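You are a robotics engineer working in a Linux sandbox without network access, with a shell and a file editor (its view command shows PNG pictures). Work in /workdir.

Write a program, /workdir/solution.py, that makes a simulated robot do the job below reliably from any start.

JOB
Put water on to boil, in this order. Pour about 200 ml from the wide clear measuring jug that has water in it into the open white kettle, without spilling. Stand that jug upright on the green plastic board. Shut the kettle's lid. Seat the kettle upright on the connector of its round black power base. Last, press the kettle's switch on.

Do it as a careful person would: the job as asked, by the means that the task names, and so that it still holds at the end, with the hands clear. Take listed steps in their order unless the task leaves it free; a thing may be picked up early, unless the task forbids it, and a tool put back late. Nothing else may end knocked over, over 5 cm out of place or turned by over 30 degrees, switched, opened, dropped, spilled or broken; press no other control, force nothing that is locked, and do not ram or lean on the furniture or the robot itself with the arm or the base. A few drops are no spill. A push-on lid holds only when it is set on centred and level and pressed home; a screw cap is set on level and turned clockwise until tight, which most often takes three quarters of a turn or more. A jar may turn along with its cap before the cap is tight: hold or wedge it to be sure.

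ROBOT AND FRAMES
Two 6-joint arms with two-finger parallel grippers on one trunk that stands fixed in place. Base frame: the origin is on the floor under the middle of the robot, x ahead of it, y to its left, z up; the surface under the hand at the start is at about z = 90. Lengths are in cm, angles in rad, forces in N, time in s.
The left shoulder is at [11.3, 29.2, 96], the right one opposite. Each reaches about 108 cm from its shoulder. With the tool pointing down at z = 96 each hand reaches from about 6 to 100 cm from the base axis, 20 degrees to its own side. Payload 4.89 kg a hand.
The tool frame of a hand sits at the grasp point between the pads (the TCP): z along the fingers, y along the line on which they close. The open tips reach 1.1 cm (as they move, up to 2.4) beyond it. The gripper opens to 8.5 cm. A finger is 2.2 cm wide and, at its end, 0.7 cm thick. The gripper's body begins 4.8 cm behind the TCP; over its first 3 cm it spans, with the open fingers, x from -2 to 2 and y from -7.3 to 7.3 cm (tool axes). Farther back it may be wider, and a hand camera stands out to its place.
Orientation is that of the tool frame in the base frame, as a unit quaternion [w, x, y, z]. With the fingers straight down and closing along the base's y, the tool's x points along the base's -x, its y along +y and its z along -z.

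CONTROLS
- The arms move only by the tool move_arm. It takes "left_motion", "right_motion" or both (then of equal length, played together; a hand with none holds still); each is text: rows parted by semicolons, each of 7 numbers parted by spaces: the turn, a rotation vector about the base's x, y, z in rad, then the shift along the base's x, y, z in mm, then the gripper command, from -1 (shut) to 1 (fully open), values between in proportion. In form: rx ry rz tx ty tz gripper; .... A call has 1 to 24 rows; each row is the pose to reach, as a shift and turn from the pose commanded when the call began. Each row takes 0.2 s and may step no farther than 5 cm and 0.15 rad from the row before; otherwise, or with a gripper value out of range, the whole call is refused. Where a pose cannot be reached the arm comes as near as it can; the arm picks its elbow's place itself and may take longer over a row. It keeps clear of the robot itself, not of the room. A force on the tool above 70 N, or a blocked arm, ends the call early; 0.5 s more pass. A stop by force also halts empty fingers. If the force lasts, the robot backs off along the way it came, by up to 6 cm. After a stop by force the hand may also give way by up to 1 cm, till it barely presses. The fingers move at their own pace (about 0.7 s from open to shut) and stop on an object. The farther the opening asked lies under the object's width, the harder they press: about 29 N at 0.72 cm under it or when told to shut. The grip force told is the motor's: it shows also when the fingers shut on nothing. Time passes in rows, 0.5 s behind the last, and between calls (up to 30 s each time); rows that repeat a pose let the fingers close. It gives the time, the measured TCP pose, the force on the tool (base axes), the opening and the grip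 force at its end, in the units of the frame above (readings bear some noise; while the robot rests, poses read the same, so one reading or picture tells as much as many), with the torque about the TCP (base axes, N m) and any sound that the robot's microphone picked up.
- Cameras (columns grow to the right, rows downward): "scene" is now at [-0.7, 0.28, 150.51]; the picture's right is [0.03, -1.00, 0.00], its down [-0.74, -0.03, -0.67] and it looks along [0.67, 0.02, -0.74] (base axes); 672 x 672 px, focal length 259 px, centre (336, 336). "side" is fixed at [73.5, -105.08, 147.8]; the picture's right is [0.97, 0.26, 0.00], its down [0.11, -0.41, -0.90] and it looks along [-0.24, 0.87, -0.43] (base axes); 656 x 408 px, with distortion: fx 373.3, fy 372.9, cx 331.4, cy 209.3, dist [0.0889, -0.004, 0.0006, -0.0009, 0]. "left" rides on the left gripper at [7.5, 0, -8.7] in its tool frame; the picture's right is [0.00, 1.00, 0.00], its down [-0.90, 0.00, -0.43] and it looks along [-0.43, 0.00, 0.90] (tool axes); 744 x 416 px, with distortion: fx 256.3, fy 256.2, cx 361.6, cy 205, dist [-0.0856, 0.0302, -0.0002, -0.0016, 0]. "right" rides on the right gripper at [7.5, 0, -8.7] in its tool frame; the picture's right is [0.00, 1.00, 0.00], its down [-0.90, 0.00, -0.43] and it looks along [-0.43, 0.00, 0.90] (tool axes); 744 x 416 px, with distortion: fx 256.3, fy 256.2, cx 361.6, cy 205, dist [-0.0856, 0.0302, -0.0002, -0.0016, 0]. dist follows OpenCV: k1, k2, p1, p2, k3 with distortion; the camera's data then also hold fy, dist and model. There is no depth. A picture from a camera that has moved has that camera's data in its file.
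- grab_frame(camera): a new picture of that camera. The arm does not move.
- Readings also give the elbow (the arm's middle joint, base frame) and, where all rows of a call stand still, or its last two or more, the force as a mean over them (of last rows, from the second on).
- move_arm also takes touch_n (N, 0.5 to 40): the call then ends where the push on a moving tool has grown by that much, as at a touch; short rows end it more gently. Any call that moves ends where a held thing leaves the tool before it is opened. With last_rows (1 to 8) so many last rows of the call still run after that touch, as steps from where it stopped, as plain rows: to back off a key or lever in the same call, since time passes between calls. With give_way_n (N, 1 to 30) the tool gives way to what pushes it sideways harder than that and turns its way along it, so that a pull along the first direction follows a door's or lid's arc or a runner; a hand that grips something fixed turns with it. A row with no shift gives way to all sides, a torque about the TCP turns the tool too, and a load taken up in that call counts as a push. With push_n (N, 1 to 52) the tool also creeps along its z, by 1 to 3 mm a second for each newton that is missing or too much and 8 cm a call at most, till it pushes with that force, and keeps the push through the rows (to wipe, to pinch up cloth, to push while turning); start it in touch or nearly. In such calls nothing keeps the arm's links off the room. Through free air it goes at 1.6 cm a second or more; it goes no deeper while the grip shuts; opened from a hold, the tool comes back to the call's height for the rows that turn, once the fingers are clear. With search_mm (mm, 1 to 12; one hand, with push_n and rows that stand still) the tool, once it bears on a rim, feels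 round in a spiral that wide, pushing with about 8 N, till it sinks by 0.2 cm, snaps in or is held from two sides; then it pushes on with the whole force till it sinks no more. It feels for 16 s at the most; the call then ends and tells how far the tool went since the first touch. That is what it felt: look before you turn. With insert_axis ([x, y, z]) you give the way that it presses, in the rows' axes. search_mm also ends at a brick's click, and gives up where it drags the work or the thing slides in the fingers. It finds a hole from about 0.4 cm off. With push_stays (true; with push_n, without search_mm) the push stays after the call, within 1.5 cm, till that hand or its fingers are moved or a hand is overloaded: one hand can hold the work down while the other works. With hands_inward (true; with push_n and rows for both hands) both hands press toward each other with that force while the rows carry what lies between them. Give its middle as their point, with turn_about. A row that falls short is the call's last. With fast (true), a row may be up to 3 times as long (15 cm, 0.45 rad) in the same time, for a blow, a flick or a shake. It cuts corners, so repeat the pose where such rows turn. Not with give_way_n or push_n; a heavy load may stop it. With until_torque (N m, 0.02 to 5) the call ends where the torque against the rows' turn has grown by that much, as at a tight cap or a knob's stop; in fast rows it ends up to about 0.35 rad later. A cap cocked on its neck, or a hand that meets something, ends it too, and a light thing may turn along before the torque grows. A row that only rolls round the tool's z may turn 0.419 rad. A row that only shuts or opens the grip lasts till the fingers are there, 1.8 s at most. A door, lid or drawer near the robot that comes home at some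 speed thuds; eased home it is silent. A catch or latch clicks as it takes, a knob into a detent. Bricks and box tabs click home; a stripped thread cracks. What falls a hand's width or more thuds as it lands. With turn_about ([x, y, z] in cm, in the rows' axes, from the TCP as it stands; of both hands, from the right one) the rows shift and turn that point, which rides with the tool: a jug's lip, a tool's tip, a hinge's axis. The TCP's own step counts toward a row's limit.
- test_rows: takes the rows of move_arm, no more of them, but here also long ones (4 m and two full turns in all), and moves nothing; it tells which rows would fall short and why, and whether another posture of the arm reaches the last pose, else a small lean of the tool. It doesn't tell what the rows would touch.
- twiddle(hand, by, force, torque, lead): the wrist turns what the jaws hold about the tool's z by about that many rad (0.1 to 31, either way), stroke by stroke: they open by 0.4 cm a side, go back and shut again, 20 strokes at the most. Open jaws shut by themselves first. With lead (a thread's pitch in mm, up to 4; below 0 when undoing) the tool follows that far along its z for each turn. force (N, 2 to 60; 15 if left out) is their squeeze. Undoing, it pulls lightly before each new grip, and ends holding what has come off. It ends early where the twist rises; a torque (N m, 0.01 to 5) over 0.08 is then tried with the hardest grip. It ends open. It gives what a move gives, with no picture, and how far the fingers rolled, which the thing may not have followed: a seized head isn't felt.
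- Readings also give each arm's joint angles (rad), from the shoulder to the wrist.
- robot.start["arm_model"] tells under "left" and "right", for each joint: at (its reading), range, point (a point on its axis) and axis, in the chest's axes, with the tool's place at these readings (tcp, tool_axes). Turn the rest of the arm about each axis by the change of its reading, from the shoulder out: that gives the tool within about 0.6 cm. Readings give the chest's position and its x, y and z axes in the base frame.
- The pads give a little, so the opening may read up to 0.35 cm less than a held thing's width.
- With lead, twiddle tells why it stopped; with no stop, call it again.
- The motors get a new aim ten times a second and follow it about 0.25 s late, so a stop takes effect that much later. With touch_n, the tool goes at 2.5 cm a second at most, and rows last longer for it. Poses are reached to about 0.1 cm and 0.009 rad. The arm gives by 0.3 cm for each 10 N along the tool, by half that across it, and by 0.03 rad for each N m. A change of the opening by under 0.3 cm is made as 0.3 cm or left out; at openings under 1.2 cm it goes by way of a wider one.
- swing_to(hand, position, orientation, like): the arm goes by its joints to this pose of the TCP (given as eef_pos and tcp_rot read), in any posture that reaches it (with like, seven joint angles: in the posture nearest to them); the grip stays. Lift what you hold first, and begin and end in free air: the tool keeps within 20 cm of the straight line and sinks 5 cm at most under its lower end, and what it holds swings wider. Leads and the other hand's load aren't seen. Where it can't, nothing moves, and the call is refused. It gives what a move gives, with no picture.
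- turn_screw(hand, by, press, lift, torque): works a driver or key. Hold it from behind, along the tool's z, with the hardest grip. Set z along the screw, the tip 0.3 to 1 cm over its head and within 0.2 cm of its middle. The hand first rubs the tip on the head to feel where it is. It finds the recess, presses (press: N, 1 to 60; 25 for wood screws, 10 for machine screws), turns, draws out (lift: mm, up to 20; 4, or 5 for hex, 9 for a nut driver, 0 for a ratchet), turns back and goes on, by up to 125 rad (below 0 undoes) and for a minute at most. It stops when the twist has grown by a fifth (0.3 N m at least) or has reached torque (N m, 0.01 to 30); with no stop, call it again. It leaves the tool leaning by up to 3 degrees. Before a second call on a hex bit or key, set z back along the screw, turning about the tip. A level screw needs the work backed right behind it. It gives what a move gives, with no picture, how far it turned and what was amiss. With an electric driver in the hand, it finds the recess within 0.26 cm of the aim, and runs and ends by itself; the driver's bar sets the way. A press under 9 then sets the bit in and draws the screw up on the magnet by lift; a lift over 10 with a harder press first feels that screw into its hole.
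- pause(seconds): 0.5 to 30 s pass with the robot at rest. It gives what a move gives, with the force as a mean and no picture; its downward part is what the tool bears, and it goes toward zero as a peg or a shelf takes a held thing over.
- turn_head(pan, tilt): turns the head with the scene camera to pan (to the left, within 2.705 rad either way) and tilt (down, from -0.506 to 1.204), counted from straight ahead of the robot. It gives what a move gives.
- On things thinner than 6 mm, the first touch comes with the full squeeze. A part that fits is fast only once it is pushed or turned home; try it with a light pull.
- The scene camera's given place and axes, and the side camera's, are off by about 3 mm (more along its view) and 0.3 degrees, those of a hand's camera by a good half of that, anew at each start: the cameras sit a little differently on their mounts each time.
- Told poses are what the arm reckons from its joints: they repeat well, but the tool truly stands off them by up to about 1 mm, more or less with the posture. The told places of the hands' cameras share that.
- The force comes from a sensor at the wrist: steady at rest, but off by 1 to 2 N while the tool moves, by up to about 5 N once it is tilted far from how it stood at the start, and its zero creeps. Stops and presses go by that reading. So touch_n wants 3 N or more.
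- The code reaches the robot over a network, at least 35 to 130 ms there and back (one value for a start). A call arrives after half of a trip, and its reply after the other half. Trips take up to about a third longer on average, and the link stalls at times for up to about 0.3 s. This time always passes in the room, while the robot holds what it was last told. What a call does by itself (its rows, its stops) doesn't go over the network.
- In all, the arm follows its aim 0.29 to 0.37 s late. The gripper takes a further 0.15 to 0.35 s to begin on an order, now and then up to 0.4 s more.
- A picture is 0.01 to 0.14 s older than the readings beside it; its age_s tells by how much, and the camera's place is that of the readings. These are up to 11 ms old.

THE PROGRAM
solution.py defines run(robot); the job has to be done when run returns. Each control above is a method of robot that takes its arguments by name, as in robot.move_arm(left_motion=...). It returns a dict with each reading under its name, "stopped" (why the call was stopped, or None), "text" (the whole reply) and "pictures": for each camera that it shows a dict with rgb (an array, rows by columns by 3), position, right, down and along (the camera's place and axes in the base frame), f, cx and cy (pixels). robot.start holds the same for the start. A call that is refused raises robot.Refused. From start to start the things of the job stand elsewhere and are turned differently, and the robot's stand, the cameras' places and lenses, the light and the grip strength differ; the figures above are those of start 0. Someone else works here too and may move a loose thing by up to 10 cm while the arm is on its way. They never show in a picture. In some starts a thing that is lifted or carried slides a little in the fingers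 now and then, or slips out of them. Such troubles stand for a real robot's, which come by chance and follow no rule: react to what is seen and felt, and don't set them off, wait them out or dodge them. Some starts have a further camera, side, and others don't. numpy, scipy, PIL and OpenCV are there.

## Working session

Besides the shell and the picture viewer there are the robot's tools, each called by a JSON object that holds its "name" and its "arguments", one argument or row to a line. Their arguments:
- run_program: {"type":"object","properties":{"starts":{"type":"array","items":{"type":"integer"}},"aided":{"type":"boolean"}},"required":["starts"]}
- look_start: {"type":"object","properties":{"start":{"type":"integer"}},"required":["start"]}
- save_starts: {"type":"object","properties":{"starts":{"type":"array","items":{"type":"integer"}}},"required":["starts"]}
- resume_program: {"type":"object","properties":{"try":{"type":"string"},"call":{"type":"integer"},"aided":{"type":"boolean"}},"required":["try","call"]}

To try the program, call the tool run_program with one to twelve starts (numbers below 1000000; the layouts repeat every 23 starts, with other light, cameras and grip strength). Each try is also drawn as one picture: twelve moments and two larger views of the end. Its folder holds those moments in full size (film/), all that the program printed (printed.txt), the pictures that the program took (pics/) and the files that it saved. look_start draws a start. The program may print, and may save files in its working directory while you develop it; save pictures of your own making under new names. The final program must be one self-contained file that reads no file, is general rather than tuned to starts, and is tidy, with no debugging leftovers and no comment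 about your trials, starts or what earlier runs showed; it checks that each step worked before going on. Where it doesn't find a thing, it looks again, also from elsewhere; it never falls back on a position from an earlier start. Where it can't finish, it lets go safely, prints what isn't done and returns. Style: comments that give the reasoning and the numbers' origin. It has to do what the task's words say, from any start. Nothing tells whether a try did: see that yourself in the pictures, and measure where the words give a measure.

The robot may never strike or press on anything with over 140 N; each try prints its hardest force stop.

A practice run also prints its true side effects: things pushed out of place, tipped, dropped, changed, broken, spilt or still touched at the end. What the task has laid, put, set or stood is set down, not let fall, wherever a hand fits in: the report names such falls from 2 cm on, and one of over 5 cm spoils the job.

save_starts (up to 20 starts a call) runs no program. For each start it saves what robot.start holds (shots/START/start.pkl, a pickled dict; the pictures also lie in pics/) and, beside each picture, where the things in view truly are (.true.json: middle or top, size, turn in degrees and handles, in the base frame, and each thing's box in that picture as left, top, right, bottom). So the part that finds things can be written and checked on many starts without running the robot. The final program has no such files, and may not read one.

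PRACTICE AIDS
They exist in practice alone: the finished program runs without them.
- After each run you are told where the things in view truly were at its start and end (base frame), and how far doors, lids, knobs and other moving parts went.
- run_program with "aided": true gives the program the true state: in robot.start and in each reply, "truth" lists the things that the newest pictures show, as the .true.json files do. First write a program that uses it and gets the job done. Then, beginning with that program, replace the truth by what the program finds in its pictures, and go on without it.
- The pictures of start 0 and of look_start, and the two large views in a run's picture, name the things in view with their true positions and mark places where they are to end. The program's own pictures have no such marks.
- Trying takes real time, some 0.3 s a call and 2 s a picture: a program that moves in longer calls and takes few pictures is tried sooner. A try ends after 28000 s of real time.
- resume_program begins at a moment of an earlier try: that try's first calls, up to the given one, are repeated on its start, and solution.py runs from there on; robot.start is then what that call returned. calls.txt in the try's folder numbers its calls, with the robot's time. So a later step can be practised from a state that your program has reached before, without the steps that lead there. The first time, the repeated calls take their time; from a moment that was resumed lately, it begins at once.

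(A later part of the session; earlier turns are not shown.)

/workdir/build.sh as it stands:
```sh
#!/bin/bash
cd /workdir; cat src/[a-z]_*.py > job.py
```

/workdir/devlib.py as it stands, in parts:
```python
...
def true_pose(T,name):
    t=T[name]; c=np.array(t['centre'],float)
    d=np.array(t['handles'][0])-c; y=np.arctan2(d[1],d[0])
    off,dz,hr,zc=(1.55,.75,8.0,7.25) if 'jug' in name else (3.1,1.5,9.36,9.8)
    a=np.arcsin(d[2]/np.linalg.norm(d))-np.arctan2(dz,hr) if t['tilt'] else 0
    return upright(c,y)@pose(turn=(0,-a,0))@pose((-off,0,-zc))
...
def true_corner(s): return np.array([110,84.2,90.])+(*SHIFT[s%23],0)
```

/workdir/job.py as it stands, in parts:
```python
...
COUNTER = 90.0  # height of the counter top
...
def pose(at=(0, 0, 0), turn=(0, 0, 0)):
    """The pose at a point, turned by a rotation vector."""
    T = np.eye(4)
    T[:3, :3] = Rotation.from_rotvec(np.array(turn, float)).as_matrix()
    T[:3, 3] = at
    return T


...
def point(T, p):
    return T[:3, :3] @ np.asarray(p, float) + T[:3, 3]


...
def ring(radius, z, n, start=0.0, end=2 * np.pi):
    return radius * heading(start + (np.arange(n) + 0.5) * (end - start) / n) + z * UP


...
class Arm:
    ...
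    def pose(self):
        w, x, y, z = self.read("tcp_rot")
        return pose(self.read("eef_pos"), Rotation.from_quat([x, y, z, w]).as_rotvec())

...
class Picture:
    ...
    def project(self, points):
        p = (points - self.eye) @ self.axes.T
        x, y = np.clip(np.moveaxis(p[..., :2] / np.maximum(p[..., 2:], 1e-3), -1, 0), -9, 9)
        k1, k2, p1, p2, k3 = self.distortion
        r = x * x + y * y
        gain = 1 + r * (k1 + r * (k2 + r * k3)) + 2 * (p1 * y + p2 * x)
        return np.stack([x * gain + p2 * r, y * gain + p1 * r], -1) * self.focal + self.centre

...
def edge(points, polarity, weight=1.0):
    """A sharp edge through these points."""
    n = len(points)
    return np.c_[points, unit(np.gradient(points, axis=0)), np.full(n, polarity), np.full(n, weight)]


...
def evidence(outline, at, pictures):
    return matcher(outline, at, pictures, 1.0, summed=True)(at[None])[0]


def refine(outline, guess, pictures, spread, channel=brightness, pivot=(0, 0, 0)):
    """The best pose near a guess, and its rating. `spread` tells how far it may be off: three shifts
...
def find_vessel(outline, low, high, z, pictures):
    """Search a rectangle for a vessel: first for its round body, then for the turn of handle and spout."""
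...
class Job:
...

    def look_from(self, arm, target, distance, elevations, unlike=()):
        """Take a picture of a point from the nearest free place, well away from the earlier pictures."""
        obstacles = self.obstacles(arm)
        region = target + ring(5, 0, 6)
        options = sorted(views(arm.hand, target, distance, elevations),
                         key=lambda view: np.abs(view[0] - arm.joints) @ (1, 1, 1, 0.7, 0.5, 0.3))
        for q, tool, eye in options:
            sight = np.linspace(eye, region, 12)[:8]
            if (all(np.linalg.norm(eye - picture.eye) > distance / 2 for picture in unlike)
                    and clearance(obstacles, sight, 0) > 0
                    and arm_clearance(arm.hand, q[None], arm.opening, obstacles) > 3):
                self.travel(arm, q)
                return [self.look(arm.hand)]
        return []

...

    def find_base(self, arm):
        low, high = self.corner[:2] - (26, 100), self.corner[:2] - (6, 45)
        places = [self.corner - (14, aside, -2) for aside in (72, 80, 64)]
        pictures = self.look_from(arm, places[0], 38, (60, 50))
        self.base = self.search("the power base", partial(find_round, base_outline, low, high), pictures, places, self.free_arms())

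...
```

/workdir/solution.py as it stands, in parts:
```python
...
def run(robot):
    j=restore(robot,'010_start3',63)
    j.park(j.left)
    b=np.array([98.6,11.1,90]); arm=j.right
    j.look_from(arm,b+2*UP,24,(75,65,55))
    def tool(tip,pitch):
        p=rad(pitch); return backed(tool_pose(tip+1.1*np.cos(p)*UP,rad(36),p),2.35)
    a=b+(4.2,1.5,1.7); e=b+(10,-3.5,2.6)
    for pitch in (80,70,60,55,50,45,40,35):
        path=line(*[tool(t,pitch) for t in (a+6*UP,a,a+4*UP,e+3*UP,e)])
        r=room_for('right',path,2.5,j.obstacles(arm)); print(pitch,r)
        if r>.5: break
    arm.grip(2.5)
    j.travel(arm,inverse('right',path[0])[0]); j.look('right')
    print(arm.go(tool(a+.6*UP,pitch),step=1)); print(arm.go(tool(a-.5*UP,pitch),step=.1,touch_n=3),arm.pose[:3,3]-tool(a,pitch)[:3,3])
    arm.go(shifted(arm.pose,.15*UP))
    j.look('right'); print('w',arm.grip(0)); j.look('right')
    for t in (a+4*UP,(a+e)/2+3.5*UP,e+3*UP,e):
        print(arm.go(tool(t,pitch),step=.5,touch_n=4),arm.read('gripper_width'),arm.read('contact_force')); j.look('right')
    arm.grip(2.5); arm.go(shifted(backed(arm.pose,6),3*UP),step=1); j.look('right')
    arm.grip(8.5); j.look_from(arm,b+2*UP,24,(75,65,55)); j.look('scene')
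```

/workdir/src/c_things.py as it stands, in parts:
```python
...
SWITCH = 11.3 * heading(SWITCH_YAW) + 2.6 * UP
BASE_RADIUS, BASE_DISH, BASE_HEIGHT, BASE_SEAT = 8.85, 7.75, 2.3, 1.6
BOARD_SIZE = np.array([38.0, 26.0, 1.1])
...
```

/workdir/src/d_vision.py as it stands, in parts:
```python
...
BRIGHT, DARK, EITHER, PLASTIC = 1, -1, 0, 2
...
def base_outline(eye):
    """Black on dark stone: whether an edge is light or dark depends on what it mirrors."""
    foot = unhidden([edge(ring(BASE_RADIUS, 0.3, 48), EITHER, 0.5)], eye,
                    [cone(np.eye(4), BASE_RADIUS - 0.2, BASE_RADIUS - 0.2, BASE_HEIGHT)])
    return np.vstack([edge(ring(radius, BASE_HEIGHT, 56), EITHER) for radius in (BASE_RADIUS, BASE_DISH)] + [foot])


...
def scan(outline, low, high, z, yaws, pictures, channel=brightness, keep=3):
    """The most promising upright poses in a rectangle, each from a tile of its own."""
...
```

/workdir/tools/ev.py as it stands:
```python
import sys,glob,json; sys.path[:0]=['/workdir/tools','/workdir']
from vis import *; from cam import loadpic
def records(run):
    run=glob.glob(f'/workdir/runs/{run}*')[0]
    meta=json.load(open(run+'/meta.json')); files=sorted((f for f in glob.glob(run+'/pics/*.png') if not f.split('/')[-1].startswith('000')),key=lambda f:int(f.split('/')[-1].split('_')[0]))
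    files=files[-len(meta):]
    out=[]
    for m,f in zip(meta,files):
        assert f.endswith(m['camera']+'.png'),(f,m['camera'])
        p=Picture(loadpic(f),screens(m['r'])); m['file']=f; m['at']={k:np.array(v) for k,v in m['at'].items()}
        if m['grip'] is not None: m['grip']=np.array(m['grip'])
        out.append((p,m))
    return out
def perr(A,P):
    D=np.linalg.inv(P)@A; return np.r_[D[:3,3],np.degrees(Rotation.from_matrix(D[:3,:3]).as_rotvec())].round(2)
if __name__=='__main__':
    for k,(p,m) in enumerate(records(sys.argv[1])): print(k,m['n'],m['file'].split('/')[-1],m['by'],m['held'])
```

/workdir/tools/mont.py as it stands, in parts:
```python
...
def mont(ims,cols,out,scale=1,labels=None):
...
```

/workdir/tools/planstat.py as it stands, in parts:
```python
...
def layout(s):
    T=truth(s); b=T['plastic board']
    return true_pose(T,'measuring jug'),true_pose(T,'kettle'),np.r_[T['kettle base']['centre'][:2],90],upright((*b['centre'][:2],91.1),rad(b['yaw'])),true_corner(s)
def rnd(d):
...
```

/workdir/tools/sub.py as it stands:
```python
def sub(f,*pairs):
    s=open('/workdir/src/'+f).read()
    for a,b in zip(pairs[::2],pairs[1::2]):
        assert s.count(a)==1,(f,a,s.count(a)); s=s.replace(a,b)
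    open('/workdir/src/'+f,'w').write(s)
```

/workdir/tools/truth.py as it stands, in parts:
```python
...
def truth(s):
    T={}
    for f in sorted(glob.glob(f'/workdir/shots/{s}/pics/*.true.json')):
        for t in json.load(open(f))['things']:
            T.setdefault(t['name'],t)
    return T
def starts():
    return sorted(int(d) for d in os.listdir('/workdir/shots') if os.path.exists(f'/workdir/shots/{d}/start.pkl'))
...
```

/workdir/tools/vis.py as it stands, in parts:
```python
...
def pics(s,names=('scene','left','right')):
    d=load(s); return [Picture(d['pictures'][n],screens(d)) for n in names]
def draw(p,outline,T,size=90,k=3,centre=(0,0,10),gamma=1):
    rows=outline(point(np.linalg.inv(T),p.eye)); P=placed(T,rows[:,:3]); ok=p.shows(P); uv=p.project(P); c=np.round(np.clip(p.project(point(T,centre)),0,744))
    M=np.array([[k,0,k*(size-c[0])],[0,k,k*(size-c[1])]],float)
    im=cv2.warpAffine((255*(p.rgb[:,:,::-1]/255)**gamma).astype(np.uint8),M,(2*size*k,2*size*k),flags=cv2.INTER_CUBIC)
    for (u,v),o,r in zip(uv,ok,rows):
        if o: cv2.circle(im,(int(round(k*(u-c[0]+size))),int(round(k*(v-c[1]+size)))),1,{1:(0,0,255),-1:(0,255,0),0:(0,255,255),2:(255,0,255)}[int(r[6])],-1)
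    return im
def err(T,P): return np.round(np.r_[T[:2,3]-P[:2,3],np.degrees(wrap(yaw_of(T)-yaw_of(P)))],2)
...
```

View /workdir/viz/m1.png

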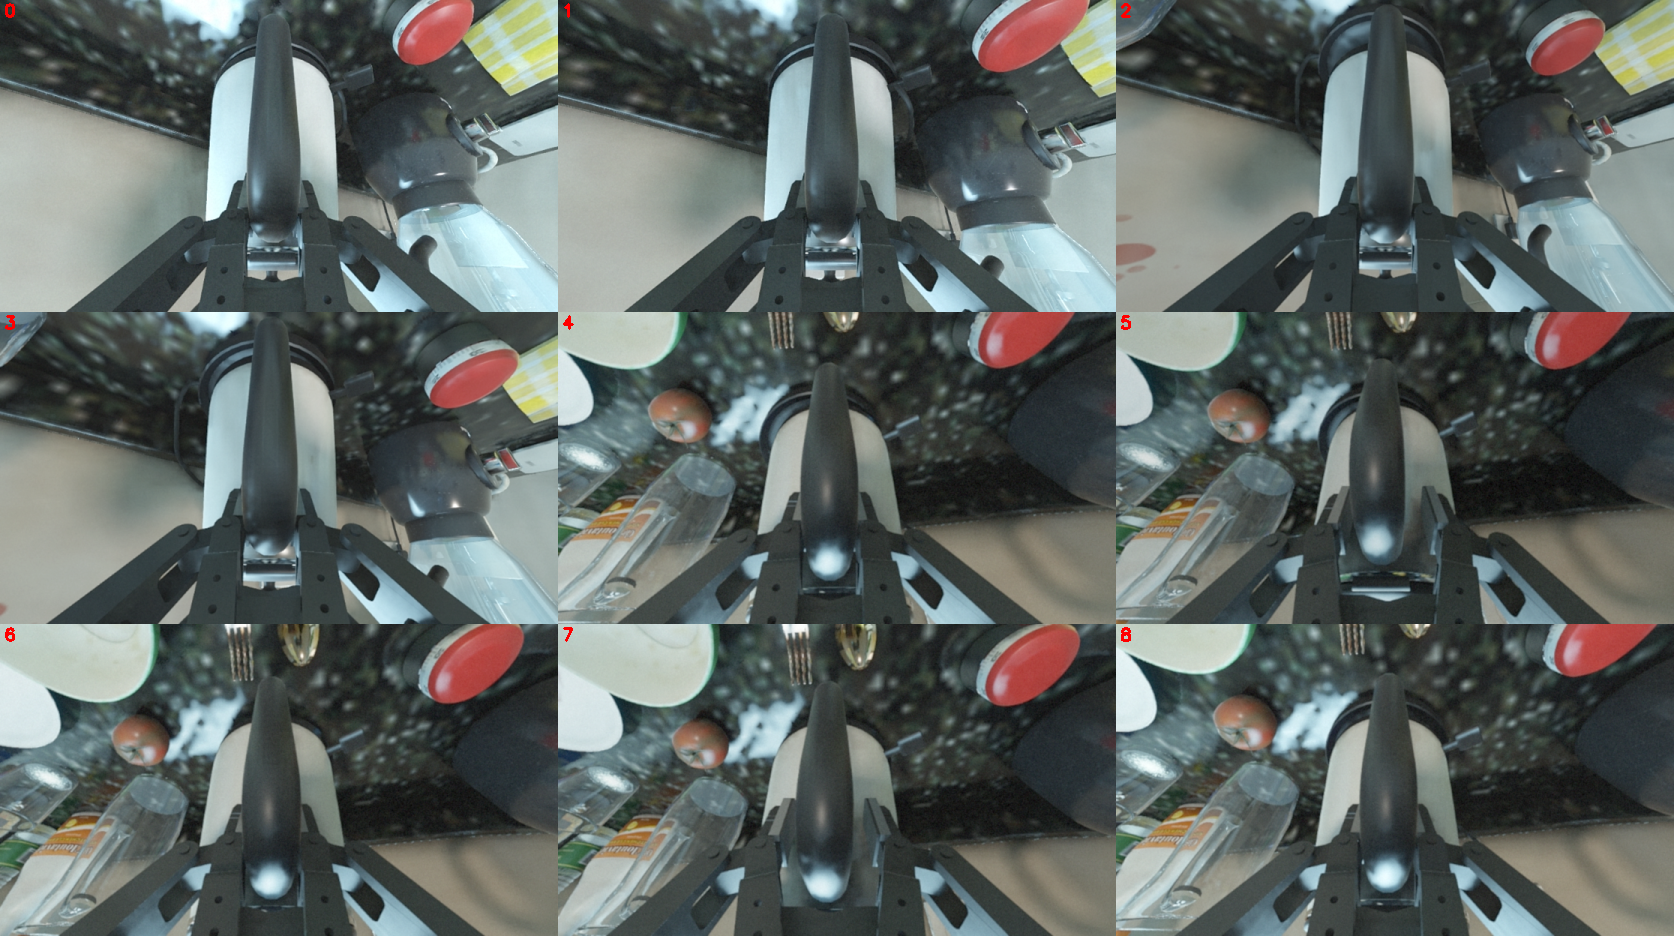

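```bash
cd /workdir; export OMP_NUM_THREADS=1; cat > /tmp/b.py <<'E'
import sys; sys.path[:0]=['tools','.']
from ev import *
P=[]
for run in ('014','015','010_start0','010_start1','010_start2','010_start3'):
    for p,m in records(run):
        if 'look_from' in m['by'] and ('find_base' in m['by'] or run<'02' and run>'013'):
            b=np.array(m['T']['kettle base']['centre']); b[2]=90; P.append((run,p,pose(b)))
# radial profile of signed gradient for different z
for run,p,b in P:
    print(run,p.eye-b[:3,3])
    for name,rs in (('inner',np.arange(7.3,8.2,.05)),('outer',np.arange(8.5,9.3,.05))):
        o=[]
        for z in (1.6,1.95,2.3):
            best=max(((refine(lambda eye:edge(ring(r,z,90),EITHER),b,[p],(.1,.1,0,0,0,0)),r) for r in rs[::2]),key=lambda h:h[0][1])
            o.append(f'z{z}: r{best[1]:.2f} {best[0][1]:.2f} {best[0][0][:2,3]-b[:2,3]}')
        print('   ',name,*o)
ims=[]
for run,p,b in P[:3]+P[-3:]:
    u,v=p.project(point(b,(0,0,2))); size=np.linalg.norm(p.eye-b[:3,3]); k=size/8
    M=np.array([[k,0,300-k*u],[0,k,300-k*v]],float)
    ims.append(cv2.warpAffine((255*(p.rgb[:,:,::-1]/255)**.6).astype(np.uint8),M,(600,600),flags=cv2.INTER_CUBIC))
mont(ims,3,'viz/m1.png',.8)
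E
python /tmp/b.py
```

```text
014 [-9.1   4.98 23.8 ]
    inner z1.6: r7.90 0.31 [0.12 0.02] z1.95: r7.90 0.34 [-0.08 -0.1 ] z2.3: r7.80 0.35 [-0.22 -0.05]
    outer z1.6: r9.30 0.29 [ 0.2  -0.23] z1.95: r9.20 0.36 [ 0.12 -0.22] z2.3: r9.00 0.35 [-0.06 -0.15]
014 [-10.45   0.01  23.81]
    inner z1.6: r7.90 0.35 [ 0.   -0.01] z1.95: r7.70 0.35 [-0.12  0.01] z2.3: r7.60 0.36 [-0.29  0.  ]
    outer z1.6: r9.30 0.44 [ 0.2  -0.16] z1.95: r9.10 0.43 [-0.   -0.17] z2.3: r9.00 0.44 [-0.13 -0.16]
015 [-10.08  -0.1   23.79]
    inner z1.6: r7.80 0.35 [0.15 0.  ] z1.95: r7.70 0.35 [-0.02 -0.  ] z2.3: r7.60 0.35 [-0.18 -0.01]
    outer z1.6: r9.30 0.45 [ 0.2  -0.16] z1.95: r9.10 0.43 [-0.   -0.15] z2.3: r9.00 0.45 [-0.12 -0.16]
010_start0 [-24.29 -17.87  31.19]
    inner z1.6: r7.90 0.31 [ 0.05 -0.15] z1.95: r7.70 0.26 [-0.14 -0.28] z2.3: r7.70 0.30 [-0.44 -0.57]
    outer z1.6: r9.20 0.31 [0.35 0.08] z1.95: r9.10 0.38 [ 0.16 -0.16] z2.3: r9.00 0.36 [-0.08 -0.31]
010_start1 [-20.35   1.23  34.91]
    inner z1.6: r8.00 0.37 [0.2  0.27] z1.95: r7.90 0.38 [0.02 0.3 ] z2.3: r7.80 0.38 [-0.15  0.33]
    outer z1.6: r8.50 0.27 [-0.36  0.11] z1.95: r9.20 0.34 [0.26 0.19] z2.3: r9.10 0.34 [0.05 0.19]
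010_start2 [-22.98  -3.23  31.23]
    inner z1.6: r8.00 0.31 [ 0.18 -0.14] z1.95: r7.80 0.32 [-0.02 -0.25] z2.3: r7.70 0.30 [-0.24 -0.25]
    outer z1.6: r9.30 0.25 [0.32 0.01] z1.95: r9.20 0.36 [ 0.22 -0.09] z2.3: r9.10 0.37 [-0.02 -0.13]
010_start3 [-22.4    5.99  31.22]
    inner z1.6: r7.80 0.34 [0.05 0.02] z1.95: r7.70 0.33 [-0.16  0.07] z2.3: r7.70 0.32 [-0.39  0.1 ]
    outer z1.6: r9.20 0.24 [ 0.24 -0.13] z1.95: r9.10 0.30 [ 0.08 -0.2 ] z2.3: r9.00 0.30 [-0.17 -0.14]
```

View /workdir/viz/m1.png

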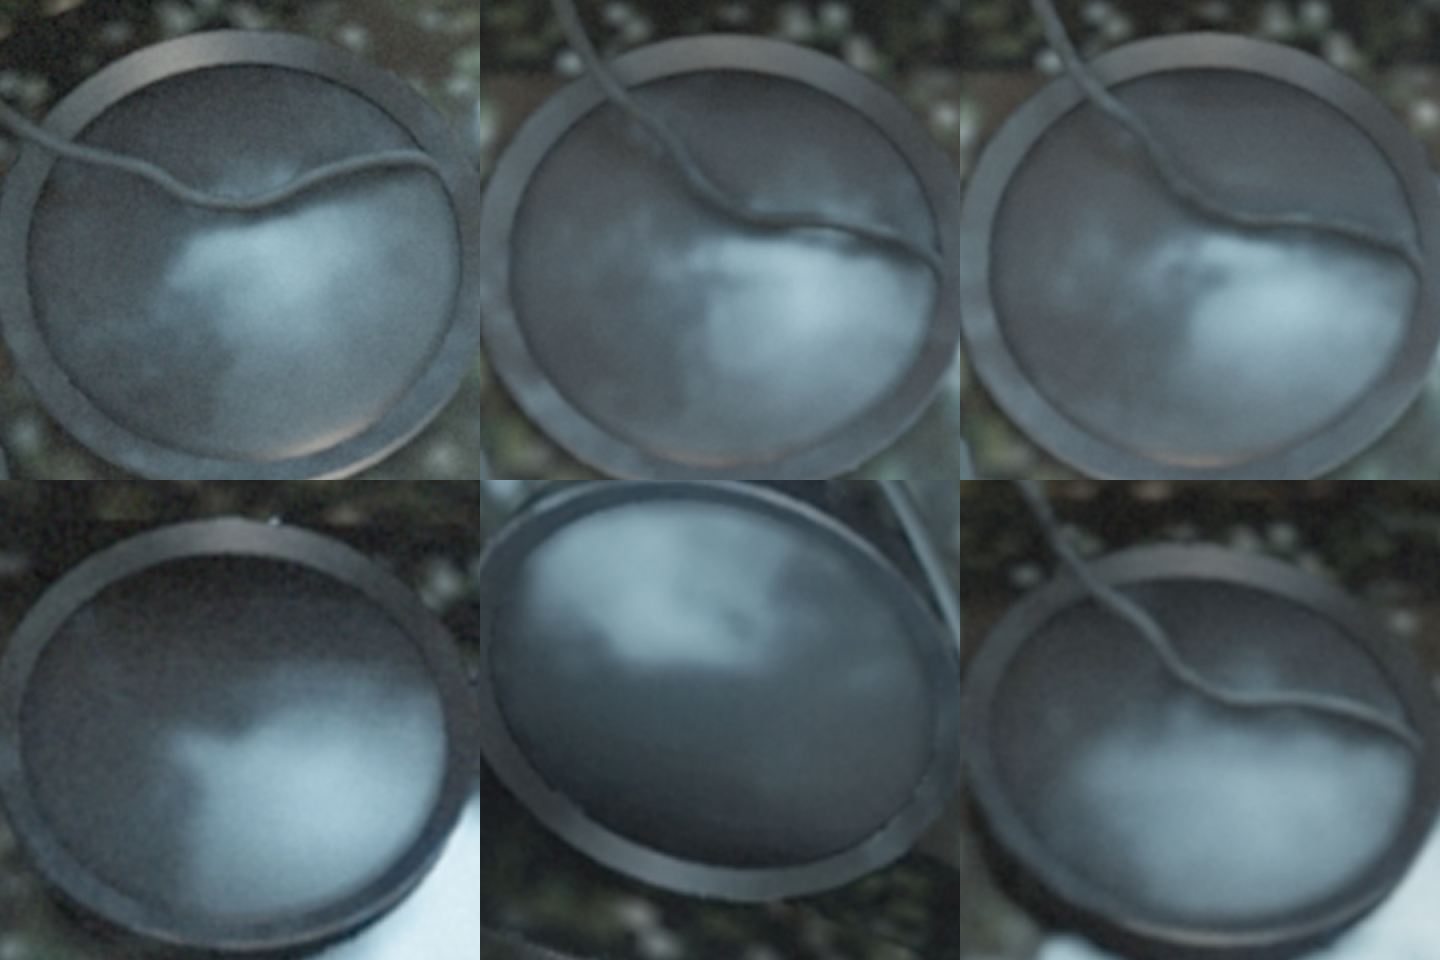

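```bash
cd /workdir; export OMP_NUM_THREADS=1; python - <<'E'
import sys; sys.path[:0]=['tools','.']
from sub import sub
sub('c_things.py','BASE_RADIUS, BASE_DISH, BASE_HEIGHT, BASE_SEAT = 8.85, 7.75, 2.3, 1.6','BASE_RADIUS, BASE_HEIGHT, BASE_DISH, BASE_SEAT = 9.0, 2.25, 7.85, 1.6  # a dish with a sloping rim')
sub('d_vision.py','''    return np.vstack([edge(ring(radius, BASE_HEIGHT, 56), EITHER) for radius in (BASE_RADIUS, BASE_DISH)] + [foot])''',
'''    return np.vstack([edge(ring(BASE_RADIUS, BASE_HEIGHT, 56), EITHER), edge(ring(BASE_DISH, BASE_SEAT, 56), EITHER),
                      foot])''')
E
./build.sh; cat > /tmp/b.py <<'E'
import sys; sys.path[:0]=['tools','.']
from ev import *
def test(P,b,corner):
    low, high = corner[:2] - (26, 100), corner[:2] - (6, 45)
    H=[refine(base_outline, at, P, (0.6, 0.6, 0, 0, 0, 0)) for at in scan(base_outline, low, high, COUNTER, [0], P,keep=6)]
    H.sort(key=rating,reverse=True)
    return [(np.round(h[0][:2,3]-b[:2],1).tolist(),round(float(h[1]),2)) for h in H[:3]]
for run in ('014','015','010_start0','010_start1','010_start2','010_start3'):
    for p,m in records(run):
        if 'look_from' in m['by'] and ('find_base' in m['by'] or run<'02' and run>'013'):
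            print(run,test([p],np.array(m['T']['kettle base']['centre']),np.array(m['corner'])))
for s in starts():
    print(s,test(pics(s,['scene']),np.array(truth(s)['kettle base']['centre']),true_corner(s)),flush=True)
E
python /tmp/b.py
```

```text
014 [([-0.0, -0.1], 0.27), ([-1.4, 0.1], 0.12), ([-0.4, 1.8], 0.1)]
014 [([-0.1, -0.1], 0.35), ([-1.1, 0.6], 0.14), ([-0.9, 1.4], 0.12)]
015 [([-0.1, -0.1], 0.34), ([-1.1, 0.7], 0.14), ([-1.1, 0.7], 0.14)]Traceback (most recent call last):
  File "/tmp/b.py", line 11, in <module>
    print(run,test([p],np.array(m['T']['kettle base']['centre']),np.array(m['corner'])))
                                                                          ~^^^^^^^^^^
KeyError: 'corner'
```

```bash
cd /workdir; export OMP_NUM_THREADS=1; sed -i "s/np.array(m\['corner'\])/true_corner(int(glob.glob(f'runs\/{run}*')[0].split('start')[-1]))/" /tmp/b.py; python /tmp/b.py
```

```text
014 [([-0.0, -0.1], 0.27), ([-1.4, 0.1], 0.12), ([-0.4, 1.8], 0.1)]
014 [([-0.1, -0.1], 0.35), ([-1.1, 0.6], 0.14), ([-0.9, 1.4], 0.12)]
015 [([-0.1, -0.1], 0.34), ([-1.1, 0.7], 0.14), ([-1.1, 0.7], 0.14)]
010_start0 [([0.0, -0.3], 0.32), ([0.0, -0.3], 0.32), ([0.0, -0.3], 0.31)]
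010_start1 [([0.2, 0.3], 0.29), ([9.7, -19.0], 0.11), ([9.7, -19.0], 0.11)]
010_start2 [([0.1, -0.3], 0.28), ([0.2, -0.2], 0.26), ([-14.8, -8.0], 0.12)]
010_start3 [([-0.1, -0.0], 0.28), ([-0.1, -0.0], 0.28), ([-1.7, 1.2], 0.17)]
0 [([-13.5, 21.2], 0.14), ([1.8, 1.0], 0.1), ([-7.2, -17.5], 0.09)]
1 [([-0.5, 0.8], 0.13), ([-11.5, 27.8], 0.1), ([-5.1, -24.1], 0.08)]
2 [([0.6, -0.9], 0.17), ([-12.0, 34.6], 0.11), ([3.4, -1.1], 0.11)]
3 [([-0.6, -0.1], 0.28), ([-0.7, 0.0], 0.28), ([-0.5, 0.3], 0.26)]
4 [([0.2, 0.5], 0.32), ([0.3, 0.5], 0.32), ([-0.3, 1.3], 0.21)]
6 [([-0.5, 0.1], 0.29), ([-0.5, 0.1], 0.29), ([-0.6, 0.6], 0.25)]
9 [([-1.0, -0.0], 0.18), ([-1.0, 0.1], 0.18), ([-12.0, 31.6], 0.14)]
10 [([0.9, -0.2], 0.18), ([0.8, -0.1], 0.17), ([-4.4, -14.7], 0.11)]
11 [([-0.4, -0.1], 0.22), ([-0.4, -0.1], 0.22), ([-8.6, 27.3], 0.11)]
13 [([1.3, 0.0], 0.2), ([-12.1, 20.3], 0.14), ([-3.6, -24.7], 0.09)]
14 [([-1.2, -0.0], 0.15), ([-13.2, 20.4], 0.09), ([-6.9, -1.5], 0.08)]
15 [([-0.6, 0.1], 0.31), ([-0.6, 0.1], 0.31), ([-7.2, 27.6], 0.12)]
16 [([-0.4, -0.0], 0.17), ([-0.7, 0.7], 0.13), ([4.3, -0.7], 0.13)]
17 [([0.1, 0.0], 0.2), ([0.1, 0.0], 0.2), ([4.3, 0.0], 0.11)]
18 [([-0.3, 0.1], 0.21), ([-0.4, 0.1], 0.2), ([4.2, -1.1], 0.1)]
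19 [([-0.0, -0.2], 0.21), ([-9.3, 32.4], 0.13), ([-3.3, -5.9], 0.11)]
20 [([0.2, 0.3], 0.18), ([-11.5, 18.0], 0.13), ([3.0, 2.0], 0.12)]
21 [([-1.1, 0.3], 0.18), ([2.2, 0.9], 0.14), ([2.3, 0.8], 0.13)]
22 [([-0.7, 0.7], 0.21), ([-11.2, 27.9], 0.13), ([10.8, 1.6], 0.12)]
23 [([-13.6, 21.3], 0.14), ([-0.7, 0.3], 0.13), ([-7.2, -17.5], 0.09)]
24 [([-0.3, 0.3], 0.21), ([-12.0, 26.9], 0.1), ([-4.3, -16.5], 0.1)]
25 [([0.5, -0.6], 0.21), ([3.5, -0.7], 0.16), ([-12.7, 33.6], 0.12)]
26 [([-0.9, 0.1], 0.25), ([-8.2, 33.4], 0.13), ([-2.1, -5.0], 0.11)]
27 [([0.7, 0.6], 0.26), ([0.7, 0.3], 0.26), ([5.9, 0.6], 0.17)]
28 [([-0.0, -0.2], 0.14), ([-7.5, -37.0], 0.12), ([2.3, 0.3], 0.11)]
29 [([-0.1, 0.2], 0.27), ([-0.2, 0.3], 0.26), ([-0.3, 0.3], 0.26)]
32 [([-0.1, 0.4], 0.19), ([-0.1, 0.4], 0.19), ([-12.1, 31.8], 0.13)]
33 [([-0.6, -0.4], 0.18), ([11.2, 0.2], 0.12), ([11.5, 2.8], 0.11)]
34 [([-0.4, -0.6], 0.22), ([-0.4, -0.6], 0.21), ([-8.5, 26.6], 0.11)]
36 [([0.9, -0.7], 0.18), ([1.0, -1.0], 0.16), ([-12.1, 20.6], 0.14)]
37 [([-0.5, 0.1], 0.16), ([2.6, 1.5], 0.1), ([-12.5, 19.5], 0.09)]
38 [([-0.3, 0.2], 0.27), ([-0.3, 0.2], 0.27), ([-6.7, 27.5], 0.12)]
39 [([-0.2, 0.2], 0.25), ([-0.3, 0.3], 0.24), ([5.0, -1.7], 0.11)]
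```

```bash
cd /workdir; cat runs/010_start2/printed.txt | cut -c1-200; cat > /tmp/b.py <<'E'
import sys; sys.path[:0]=['tools','.']
from ev import *
# in-hand ratings, false ratings in close pictures, lid angle
for run in ('010_start0','010_start1','010_start2','010_start3'):
    o=[];f=[];l=[]
    for p,m in records(run):
        if m['held'] and m['camera']!='scene':
            v=JUG if 'jug' in m['held'] else KETTLE
            o.append(round(float(refine(v.outline,true_pose(m['T'],NAMES[v]) if 0 else m['at'][v.name],[p],(.3,.15,.3,.015,.04,.015),pivot=m['grip'][:3,3])[1]),2))
        if 'sight_from_above' in m['by'] and m['camera']!='scene' and 'pour' in m['by']:
            J=m['at']['the jug'][:2,3]
            for off in ((0,-26),(0,26),(26,0),(26,26),(26,-26)):
                f.append(round(float(find_vessel(jug_outline,J+off-12,J+off+12,90,[p])[1]),2))
        if 'sight_from_above' in m['by'] and m['camera']!='scene' and 'shut_lid' in m['by']:
            J=m['at']['the kettle'][:2,3]
            for off in ((0,-26),(0,26),(26,0),(26,26),(26,-26)):
                f.append(round(float(find_vessel(partial(kettle_outline,lid_angle=LID_OPEN),J+off-12,J+off+12,90,[p])[1]),2))
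        if m['camera']!='scene' and ('shut_lid' in m['by'] or 'seat_kettle' in m['by'] and 'sight_from_above' in m['by']):
            A=[0,4,8,15,30,50,70,82]
            l.append((m['T']['kettle lid']['now'],[round(float(evidence(partial(kettle_outline,lid_angle=rad(a)),m['at']['the kettle'],[p]))) for a in A]))
    print(run,o,'\n false',f); print(*l,sep='\n')
E
OMP_NUM_THREADS=1 python /tmp/b.py
```

```text
[0] t=0.0 ===== survey
[0] t=0.0   search the kettle 3 [44.83 41.18 90.  ] -97 rated 0.36
[0] t=0.0   search the jug 3 [41.23  9.32 90.  ] -151 rated 0.38
[0] t=0.0   search the board 3 [ 43.54 -35.98  91.1 ] 90 rated 0.46
[0] t=0.0 ===== pour
[4] t=20.5   search the jug 2 [41.07  9.51 90.  ] -150 rated 0.3
[4] t=20.5 sight the jug True err [ 0.13 -0.11  0.05] [ 0.   0.  -0.3] true [41.24  9.48 89.95] tilt 0.0/0
[4] t=20.5 take left the jug 55 cam 1.0
[8] t=35.2   search the jug 1 [41.17  9.36 90.  ] -150 rated 0.4
[8] t=35.2 sight the jug True err [0.12 0.06 0.05] [ 0.  0. -0.] true [41.24  9.48 89.95] tilt 0.0/0
[14] t=46.9 hold the jug err [0.17 0.04 0.26] [0.09 0.39 0.79] true [41.25  9.37 92.95] tilt 0.0/0 grip [ 7.71 -0.13 12.44] 55.3 2.16 33.9
[17] t=53.3 hold the jug err [0.25 0.06 0.19] [0.41 0.26 1.1 ] true [41.17  9.36 95.36] tilt 30.4/30 grip [ 7.7  -0.09 12.45] 54.9 2.13 33.6
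[17] t=53.3 water 240.0
[21] t=70.9   search the kettle 1 [45.35 41.51 90.  ] -98 rated 0.28
[21] t=70.9 sight the kettle True err [-0.52  0.59  0.  ] [ 0.   0.  -0.7] true [44.7  41.07 90.  ] tilt 0.0/0
[22] t=70.9 hold the jug err [0.39 0.27 0.15] [ 0.16 -0.33 -0.79] true [ 35.43  61.06 105.8 ] tilt 33.6/34 grip [ 7.85 -0.11 12.56] 51.0 2.16 33.9
[22] t=70.9 water 236.0
[24] t=76.3   search the kettle 1 [45.27 41.49 90.  ] -97 rated 0.32
[24] t=76.3 sight the kettle True err [-0.49  0.52  0.  ] [0.   0.   0.08] true [44.7  41.07 90.  ] tilt 0.0/0
[25] t=76.3 hold the jug err [ 0.39 -0.05  0.09] [-1.98 -0.53 -1.  ] true [ 37.47  56.72 111.63] tilt 54.5/55 grip [ 7.9  -0.14 12.67] 51.1 2.16 34.0
[25] t=76.3 water 246.0
[29] t=93.7 hold the jug err [ 0.22 -0.46  0.04] [-5.64  0.12 -1.45] true [ 36.88  56.56 114.98] tilt 73.7/74 grip [ 7.89 -0.15 12.74] 51.5 2.16 34.1
[32] t=103.1 hold the jug err [ 0.34  0.02 -0.03] [-1.44 -0.46 -0.7 ] true [ 37.5   56.69 115.52] tilt 76.7/77 grip [ 7.91 -0.13 12.75] 51.3 2.16 33.2
[34] t=106.7 hold the jug err [0.4  0.1  0.03] [-1.16 -0.17 -0.86] true [ 37.46  56.74 111.83] tilt 55.6/56 grip [ 7.9  -0.17 12.7 ] 51.2 2.16 33.4
[34] t=106.7 water 50.0
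[37] t=112.0 hold the jug err [0.46 0.14 0.16] [-0.67 -0.74 -0.89] true [ 36.03  60.14 106.11] tilt 29.1/30 grip [ 7.9  -0.15 12.61] 51.2 2.16 33.7
[37] t=112.0 water 48.0
Poured 192 of 240 ml.
[37] t=112.0 ===== stand_jug_on_board
[42] t=131.4 hold the jug err [0.26 0.21 0.14] [ 0.21 -0.11  0.57] true [ 43.46 -34.87  92.41] tilt 7.5/8 grip [ 8.42 -0.29 13.17] 43.9 2.16 33.5
   [44] t=137.0 stopped in row 13 (left hand): the force on the tool changed by as much as was asked; the commanded pose now lies on the row's line, as far along as the tool got [] [41.64, -27.78, 104
[44] t=137.0 lowered 0.22 err [0.19 0.2  0.17] [0.04 0.32 0.6 ] true [ 43.78 -36.2   91.15] tilt 0.0/0 [2.0, 0.7, -1.1]
[47] t=141.1   search the jug 1 [ 43.58 -36.19  91.1 ] 105 rated 0.45
[47] t=141.1 sight the jug True err [0.06 0.21 0.05] [ 0.    0.   -0.24] true [ 43.8  -36.2   91.05] tilt 0.0/0
[47] t=141.1 ===== shut_lid
[50] t=147.1   search the kettle 2 [44.56 41.   90.  ] -98 rated 0.28
[50] t=147.1 sight the kettle True err [ 0.09 -0.13  0.  ] [ 0.    0.   -0.51] true [44.7  41.07 90.  ] tilt 0.0/0
   [55] t=164.3 None ['heard: click'] [44.32, 39.7, 121.1] [0.7, -0.5, -0.8]
[58] t=167.5 ===== seat_kettle
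[61] t=176.4   search the power base 1 [93.43  3.89 90.  ] 0 rated 0.27
[66] t=187.0   search the kettle 2 [45.25 41.52 90.  ] -98 rated 0.24
[66] t=187.0 sight the kettle True err [-0.51  0.49  0.  ] [ 0.    0.   -1.15] true [44.7  41.07 90.  ] tilt 0.0/0
[66] t=187.0 take left the kettle 60 cam -1.0
[69] t=193.0   search the kettle 1 [44.53 41.13 90.  ] -98 rated 0.5
[69] t=193.0 sight the kettle True err [-0.04 -0.18  0.  ] [ 0.    0.   -0.23] true [44.7  41.07 90.  ] tilt 0.0/0
[75] t=204.9 hold the kettle err [-0.58 -0.28  0.69] [-0.03  2.29  0.12] true [44.28 39.52 92.05] tilt 5.5/5 grip [ 8.08  0.26 16.86] 56.7 2.31 34.5
[78] t=215.3 hold the kettle err [ 0.11 -0.15  0.04] [-0.47  0.25 -0.46] true [92.73  3.69 94.27] tilt 2.5/2 grip [ 8.02  0.14 17.13] 54.5 2.31 34.3
   [80] t=222.6 stopped in row 17 (left hand): the force on the tool changed by as much as was asked; the commanded pose now lies on the row's line, as far along as the tool got [] [85.61, 2.38, 108.7
[80] t=222.6 lowered -0.3 err [ 0.15 -0.14 -0.  ] [ 0.26 -0.02  0.57] true [93.66  3.7  91.6 ] tilt 0.0/0 [1.7, 1.5, -8.2]
[84] t=227.6   search the kettle 1 [93.45  3.84 91.9 ] -171 rated 0.38
[84] t=227.6 sight the kettle True err [ 0.3  -0.06  0.3 ] [ 0.    0.   -0.41] true [93.75  3.83 91.6 ] tilt 0.0/0
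[84] t=227.6 ===== press_switch
   [91] t=246.5 None ['heard: click'] [85.5, 12.87, 95.43] [0.5, 1.2, 6.0]
........................................................................................................................................................................................................
010_start0 [0.49, 0.46, 0.46, 0.47, 0.39, 0.39, 0.43, 0.44, 0.32, 0.39, 0.46, 0.45] 
 false [0.1, 0.35, 0.17, 0.11, 0.14, 0.11, 0.15, 0.09, 0.2, 0.11]
(81.8, [19, 19, 19, 17, 16, 22, 27, 25])
(81.8, [24, 24, 23, 23, 22, 23, 26, 27])
(-0.0, [19, 21, 18, 18, 13, 12, 11, 8])
(-0.0, [19, 19, 19, 18, 18, 16, 12, 12])
010_start1 [0.51, 0.49, 0.47, 0.44, 0.44, 0.43, 0.45, 0.47, 0.39, 0.41, 0.41, 0.42] 
 false [0.15, 0.27, 0.18, 0.1, 0.21, 0.12, 0.07, 0.11, 0.14, 0.19]
(81.8, [10, 11, 10, 9, 8, 10, 14, 18])
(81.8, [11, 10, 10, 10, 11, 11, 15, 12])
(-0.0, [16, 13, 12, 13, 9, 6, 6, 5])
(-0.0, [18, 16, 15, 15, 15, 13, 9, 9])
010_start2 [0.46, 0.47, 0.57, 0.55, 0.53, 0.55, 0.56, 0.54, 0.42, 0.47, 0.42, 0.41] 
 false [0.12, 0.18, 0.17, 0.15, 0.17, 0.08, 0.05, 0.11, 0.14, 0.09]
(81.8, [23, 20, 21, 19, 19, 17, 19, 19])
(81.8, [36, 36, 36, 35, 35, 36, 40, 38])
(-0.0, [31, 30, 29, 27, 27, 21, 19, 12])
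(-0.0, [25, 25, 24, 23, 19, 16, 9, 4])
010_start3 [0.5, 0.48, 0.49, 0.48, 0.45, 0.46, 0.48, 0.5, 0.38, 0.37] 
 false [0.23, 0.34, 0.24, 0.1, 0.23, 0.21, 0.1, 0.13, 0.12, 0.12]
(81.8, [13, 13, 14, 13, 14, 18, 26, 28])
(81.8, [20, 20, 17, 17, 14, 19, 20, 21])
(-0.0, [26, 30, 28, 27, 22, 21, 16, 17])
(-0.0, [26, 28, 27, 27, 22, 20, 15, 15])
```

```bash
cd /workdir; cat > /tmp/b.py <<'E'
import sys; sys.path[:0]=['tools','.']
from ev import *
ims=[]
for run in ('010_start0','010_start1','010_start2','010_start3'):
    corner=true_corner(int(run[-1])); print(run)
    for p,m in records(run):
        if m['camera']=='scene' or m['held'] or 'find_base' in m['by'] or 'press_switch' in m['by']: continue
        name='measuring jug' if 'pour' in m['by'] or 'stand_jug_on_board' in m['by'] else 'kettle'
        lid=rad(m['T']['kettle lid']['now']); P=true_pose(m['T'],name)
        ol=jug_outline if 'jug' in name else partial(kettle_outline,lid_angle=lid)
        h=find_vessel(ol,P[:2,3]-12,P[:2,3]+12,P[2,3],[p])
        f=[]
        for dy in (-50,-25,25):
            low=np.r_[corner[0]-76,P[1,3]+dy-12]; g=find_vessel(ol,low,low+24,90,[p]); f.append((round(float(g[1]),2),round(float(evidence(ol,g[0],[p])))))
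        s=''
        if name=='kettle' and 'take' not in m['by']:
            s=[(lambda o: round(float(evidence(o,refine(o,h[0],[p],(.2,.2,0,0,0,.02))[0],[p]))))(partial(kettle_outline,lid_angle=rad(a))) for a in (0,4,8,15,45,70,82)]
            ims.append(draw(p,ol,h[0],140,1,gamma=.7))
        print('  ',m['by'][-3:],name,round(np.degrees(lid)),err(h[0],P),round(h[1],2),round(evidence(ol,h[0],[p])),'false',f,s,flush=True)
mont(ims,5,'viz/m1.png',1.1)
E
OMP_NUM_THREADS=1 python /tmp/b.py
```

```text
010_start0
   ['pour', 'sight_from_above', 'look_from'] measuring jug 82 [-0.07 -0.1   0.06] 0.51 45 false [(0.16, 11), (0.1, 6), (0.35, 10)] 
   ['pour', 'take', 'take'] measuring jug 82 [ 0.09 -0.13  0.01] 0.56 49 false [(0.0, 0), (0.13, 2), (0.23, 3)] 
   ['pour', 'take', 'take'] measuring jug 82 [ 0.1  -0.18  0.28] 0.39 24 false [(0.0, 0), (0.09, 2), (0.11, 1)] 
   ['<module>', 'run', 'stand_jug_on_board'] measuring jug 82 [-0.2  -0.13  0.07] 0.31 25 false [(0.14, 5), (0.11, 4), (0.08, 2)] 
   ['shut_lid', 'sight_from_above', 'look_from'] kettle 82 [-0.1  -0.13 -7.17] 0.28 28 false [(0.14, 4), (0.15, 5), (0.09, 5)] [22, 23, 23, 20, 24, 27, 28]
   ['<module>', 'run', 'shut_lid'] kettle 82 [ 0.01 -0.17 -0.34] 0.42 37 false [(0.11, 3), (0.13, 2), (0.14, 5)] [35, 34, 34, 34, 34, 36, 37]
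   ['<module>', 'run', 'shut_lid'] kettle 0 [ 0.02 -0.23 -0.05] 0.33 36 false [(0.11, 5), (0.09, 2), (0.11, 3)] [36, 34, 31, 30, 26, 24, 21]
   ['seat_kettle', 'sight_from_above', 'look_from'] kettle 0 [ 0.02 -0.13 -0.53] 0.32 32 false [(0.19, 15), (0.1, 3), (0.09, 4)] [32, 31, 30, 29, 29, 25, 25]
   ['seat_kettle', 'take', 'take'] kettle 0 [ 0.01 -0.18 -0.34] 0.33 31 false [(0.23, 4), (0.1, 6), (0.19, 6)] 
   ['seat_kettle', 'take', 'take'] kettle 0 [ 0.02 -0.23 -0.37] 0.37 30 false [(0.16, 4), (0.13, 4), (0.16, 8)] 
   ['<module>', 'run', 'seat_kettle'] kettle 0 [-0.    0.08  0.17] 0.47 47 false [(0.0, 0), (0.0, 0), (0.0, 0)] [47, 45, 44, 43, 41, 42, 42]
010_start1
   ['pour', 'sight_from_above', 'look_from'] measuring jug 82 [-0.18 -0.13 -0.37] 0.53 47 false [(0.1, 5), (0.1, 6), (0.27, 13)] 
   ['pour', 'take', 'take'] measuring jug 82 [-0.43 -0.02  0.04] 0.41 34 false [(0.11, 3), (0.14, 7), (0.13, 7)] 
   ['pour', 'take', 'take'] measuring jug 82 [-0.41 -0.2   1.34] 0.25 14 false [(0.0, 0), (0.21, 6), (0.14, 5)] 
   ['<module>', 'run', 'stand_jug_on_board'] measuring jug 82 [ 0.27 -0.11  0.2 ] 0.33 27 false [(0.13, 4), (0.12, 4), (0.13, 4)] 
   ['shut_lid', 'sight_from_above', 'look_from'] kettle 82 [ 0.08  0.15 -0.84] 0.33 34 false [(0.15, 3), (0.12, 4), (0.06, 1)] [23, 25, 22, 22, 23, 35, 34]
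   ['<module>', 'run', 'shut_lid'] kettle 82 [-0.33  0.1   0.12] 0.42 37 false [(0.0, 0), (0.12, 4), (0.1, 3)] [33, 33, 33, 32, 33, 35, 37]
   ['<module>', 'run', 'shut_lid'] kettle 0 [-0.27  0.12  0.8 ] 0.33 36 false [(0.18, 9), (0.1, 3), (0.11, 3)] [36, 36, 34, 33, 26, 24, 20]
   ['seat_kettle', 'sight_from_above', 'look_from'] kettle 0 [-0.27  0.15 -0.18] 0.36 38 false [(0.22, 6), (0.08, 2), (0.16, 6)] [37, 38, 36, 36, 34, 30, 27]
   ['seat_kettle', 'take', 'take'] kettle 0 [-0.25  0.18 -0.11] 0.46 44 false [(0.08, 3), (0.08, 3), (0.08, 3)] 
   ['seat_kettle', 'take', 'take'] kettle 0 [-0.23  0.14 -0.05] 0.38 31 false [(0.09, 3), (0.13, 5), (0.17, 9)] 
   ['<module>', 'run', 'seat_kettle'] kettle 0 [-0.22 -0.26  0.41] 0.46 46 false [(0.0, 0), (0.0, 0), (0.0, 0)] [46, 45, 45, 44, 41, 41, 42]
010_start2
   ['pour', 'sight_from_above', 'look_from'] measuring jug 82 [-0.19  0.03 -0.9 ] 0.5 44 false [(0.11, 5), (0.12, 5), (0.18, 5)] 
   ['pour', 'take', 'take'] measuring jug 82 [-0.12 -0.06  0.57] 0.37 31 false [(0.07, 1), (0.21, 12), (0.24, 9)] 
   ['pour', 'take', 'take'] measuring jug 82 [-0.16 -0.03  1.14] 0.27 16 false [(0.04, 0), (0.13, 3), (0.17, 5)] 
   ['<module>', 'run', 'stand_jug_on_board'] measuring jug 82 [-0.25 -0.05 -0.46] 0.4 36 false [(0.07, 0), (0.15, 8), (0.24, 5)] 
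   ['shut_lid', 'sight_from_above', 'look_from'] kettle 82 [-0.2   0.01 -0.32] 0.35 41 false [(0.1, 3), (0.08, 4), (0.04, -1)] [38, 37, 35, 34, 36, 41, 41]
   ['<module>', 'run', 'shut_lid'] kettle 82 [-0.16  0.08 -0.14] 0.46 41 false [(0.0, 0), (0.12, 4), (0.11, 3)] [38, 38, 38, 37, 38, 42, 40]
   ['<module>', 'run', 'shut_lid'] kettle 0 [-0.21  0.01 -1.39] 0.34 37 false [(0.0, 0), (0.11, 4), (0.05, 0)] [37, 38, 35, 34, 29, 24, 18]
   ['seat_kettle', 'sight_from_above', 'look_from'] kettle 0 [-0.21  0.05 -1.94] 0.35 35 false [(0.0, 0), (0.12, 3), (0.1, 3)] [35, 38, 35, 34, 27, 19, 16]
   ['seat_kettle', 'take', 'take'] kettle 0 [-0.17  0.06 -0.22] 0.5 49 false [(0.0, 0), (0.08, 3), (0.1, 5)] 
   ['seat_kettle', 'take', 'take'] kettle 0 [-0.21 -0.01 -0.6 ] 0.42 35 false [(0.0, 0), (0.11, 4), (0.23, 18)] 
   ['<module>', 'run', 'seat_kettle'] kettle 0 [-0.18  0.03 -0.35] 0.4 40 false [(0.0, 0), (0.0, 0), (0.0, 0)] [40, 40, 41, 40, 40, 40, 41]
010_start3
   ['pour', 'sight_from_above', 'look_from'] measuring jug 82 [ 0.09 -0.13 -0.93] 0.38 33 false [(0.12, 7), (0.18, 10), (0.34, 12)] 
   ['pour', 'take', 'take'] measuring jug 82 [ 0.06  0.18 -0.53] 0.37 31 false [(0.0, 0), (0.18, 7), (0.08, 1)] 
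   ['pour', 'take', 'take'] measuring jug 82 [-0.19  0.01  1.32] 0.26 14 false [(0.0, 0), (0.09, 2), (0.08, 1)] 
   ['<module>', 'run', 'stand_jug_on_board'] measuring jug 82 [ 0.03 -0.15  0.06] 0.27 20 false [(0.17, 5), (0.11, 3), (0.08, 1)] 
   ['shut_lid', 'sight_from_above', 'look_from'] kettle 82 [ 0.15 -0.25  1.  ] 0.35 37 false [(0.19, 4), (0.18, 4), (0.09, 1)] [23, 25, 24, 23, 25, 37, 37]
   ['<module>', 'run', 'shut_lid'] kettle 82 [ 0.07 -0.21  0.74] 0.34 36 false [(0.12, 10), (0.16, 15), (0.1, 7)] [30, 30, 28, 27, 28, 32, 36]
   ['<module>', 'run', 'shut_lid'] kettle 0 [  0.05  -0.11 118.  ] 0.3 32 false [(0.08, 4), (0.12, 4), (0.08, 3)] [32, 34, 31, 31, 25, 20, 18]
   ['seat_kettle', 'sight_from_above', 'look_from'] kettle 0 [  0.07  -0.12 127.47] 0.3 33 false [(0.08, 4), (0.17, 5), (0.06, 2)] [33, 35, 32, 31, 25, 19, 16]
   ['seat_kettle', 'take', 'take'] kettle 0 [0.21 0.01 0.34] 0.48 47 false [(0.1, 3), (0.13, 9), (0.1, 5)] 
   ['seat_kettle', 'take', 'take'] kettle 0 [ 0.14 -1.45  1.69] 0.22 16 false [(0.12, 5), (0.09, 2), (0.11, 1)] 
```

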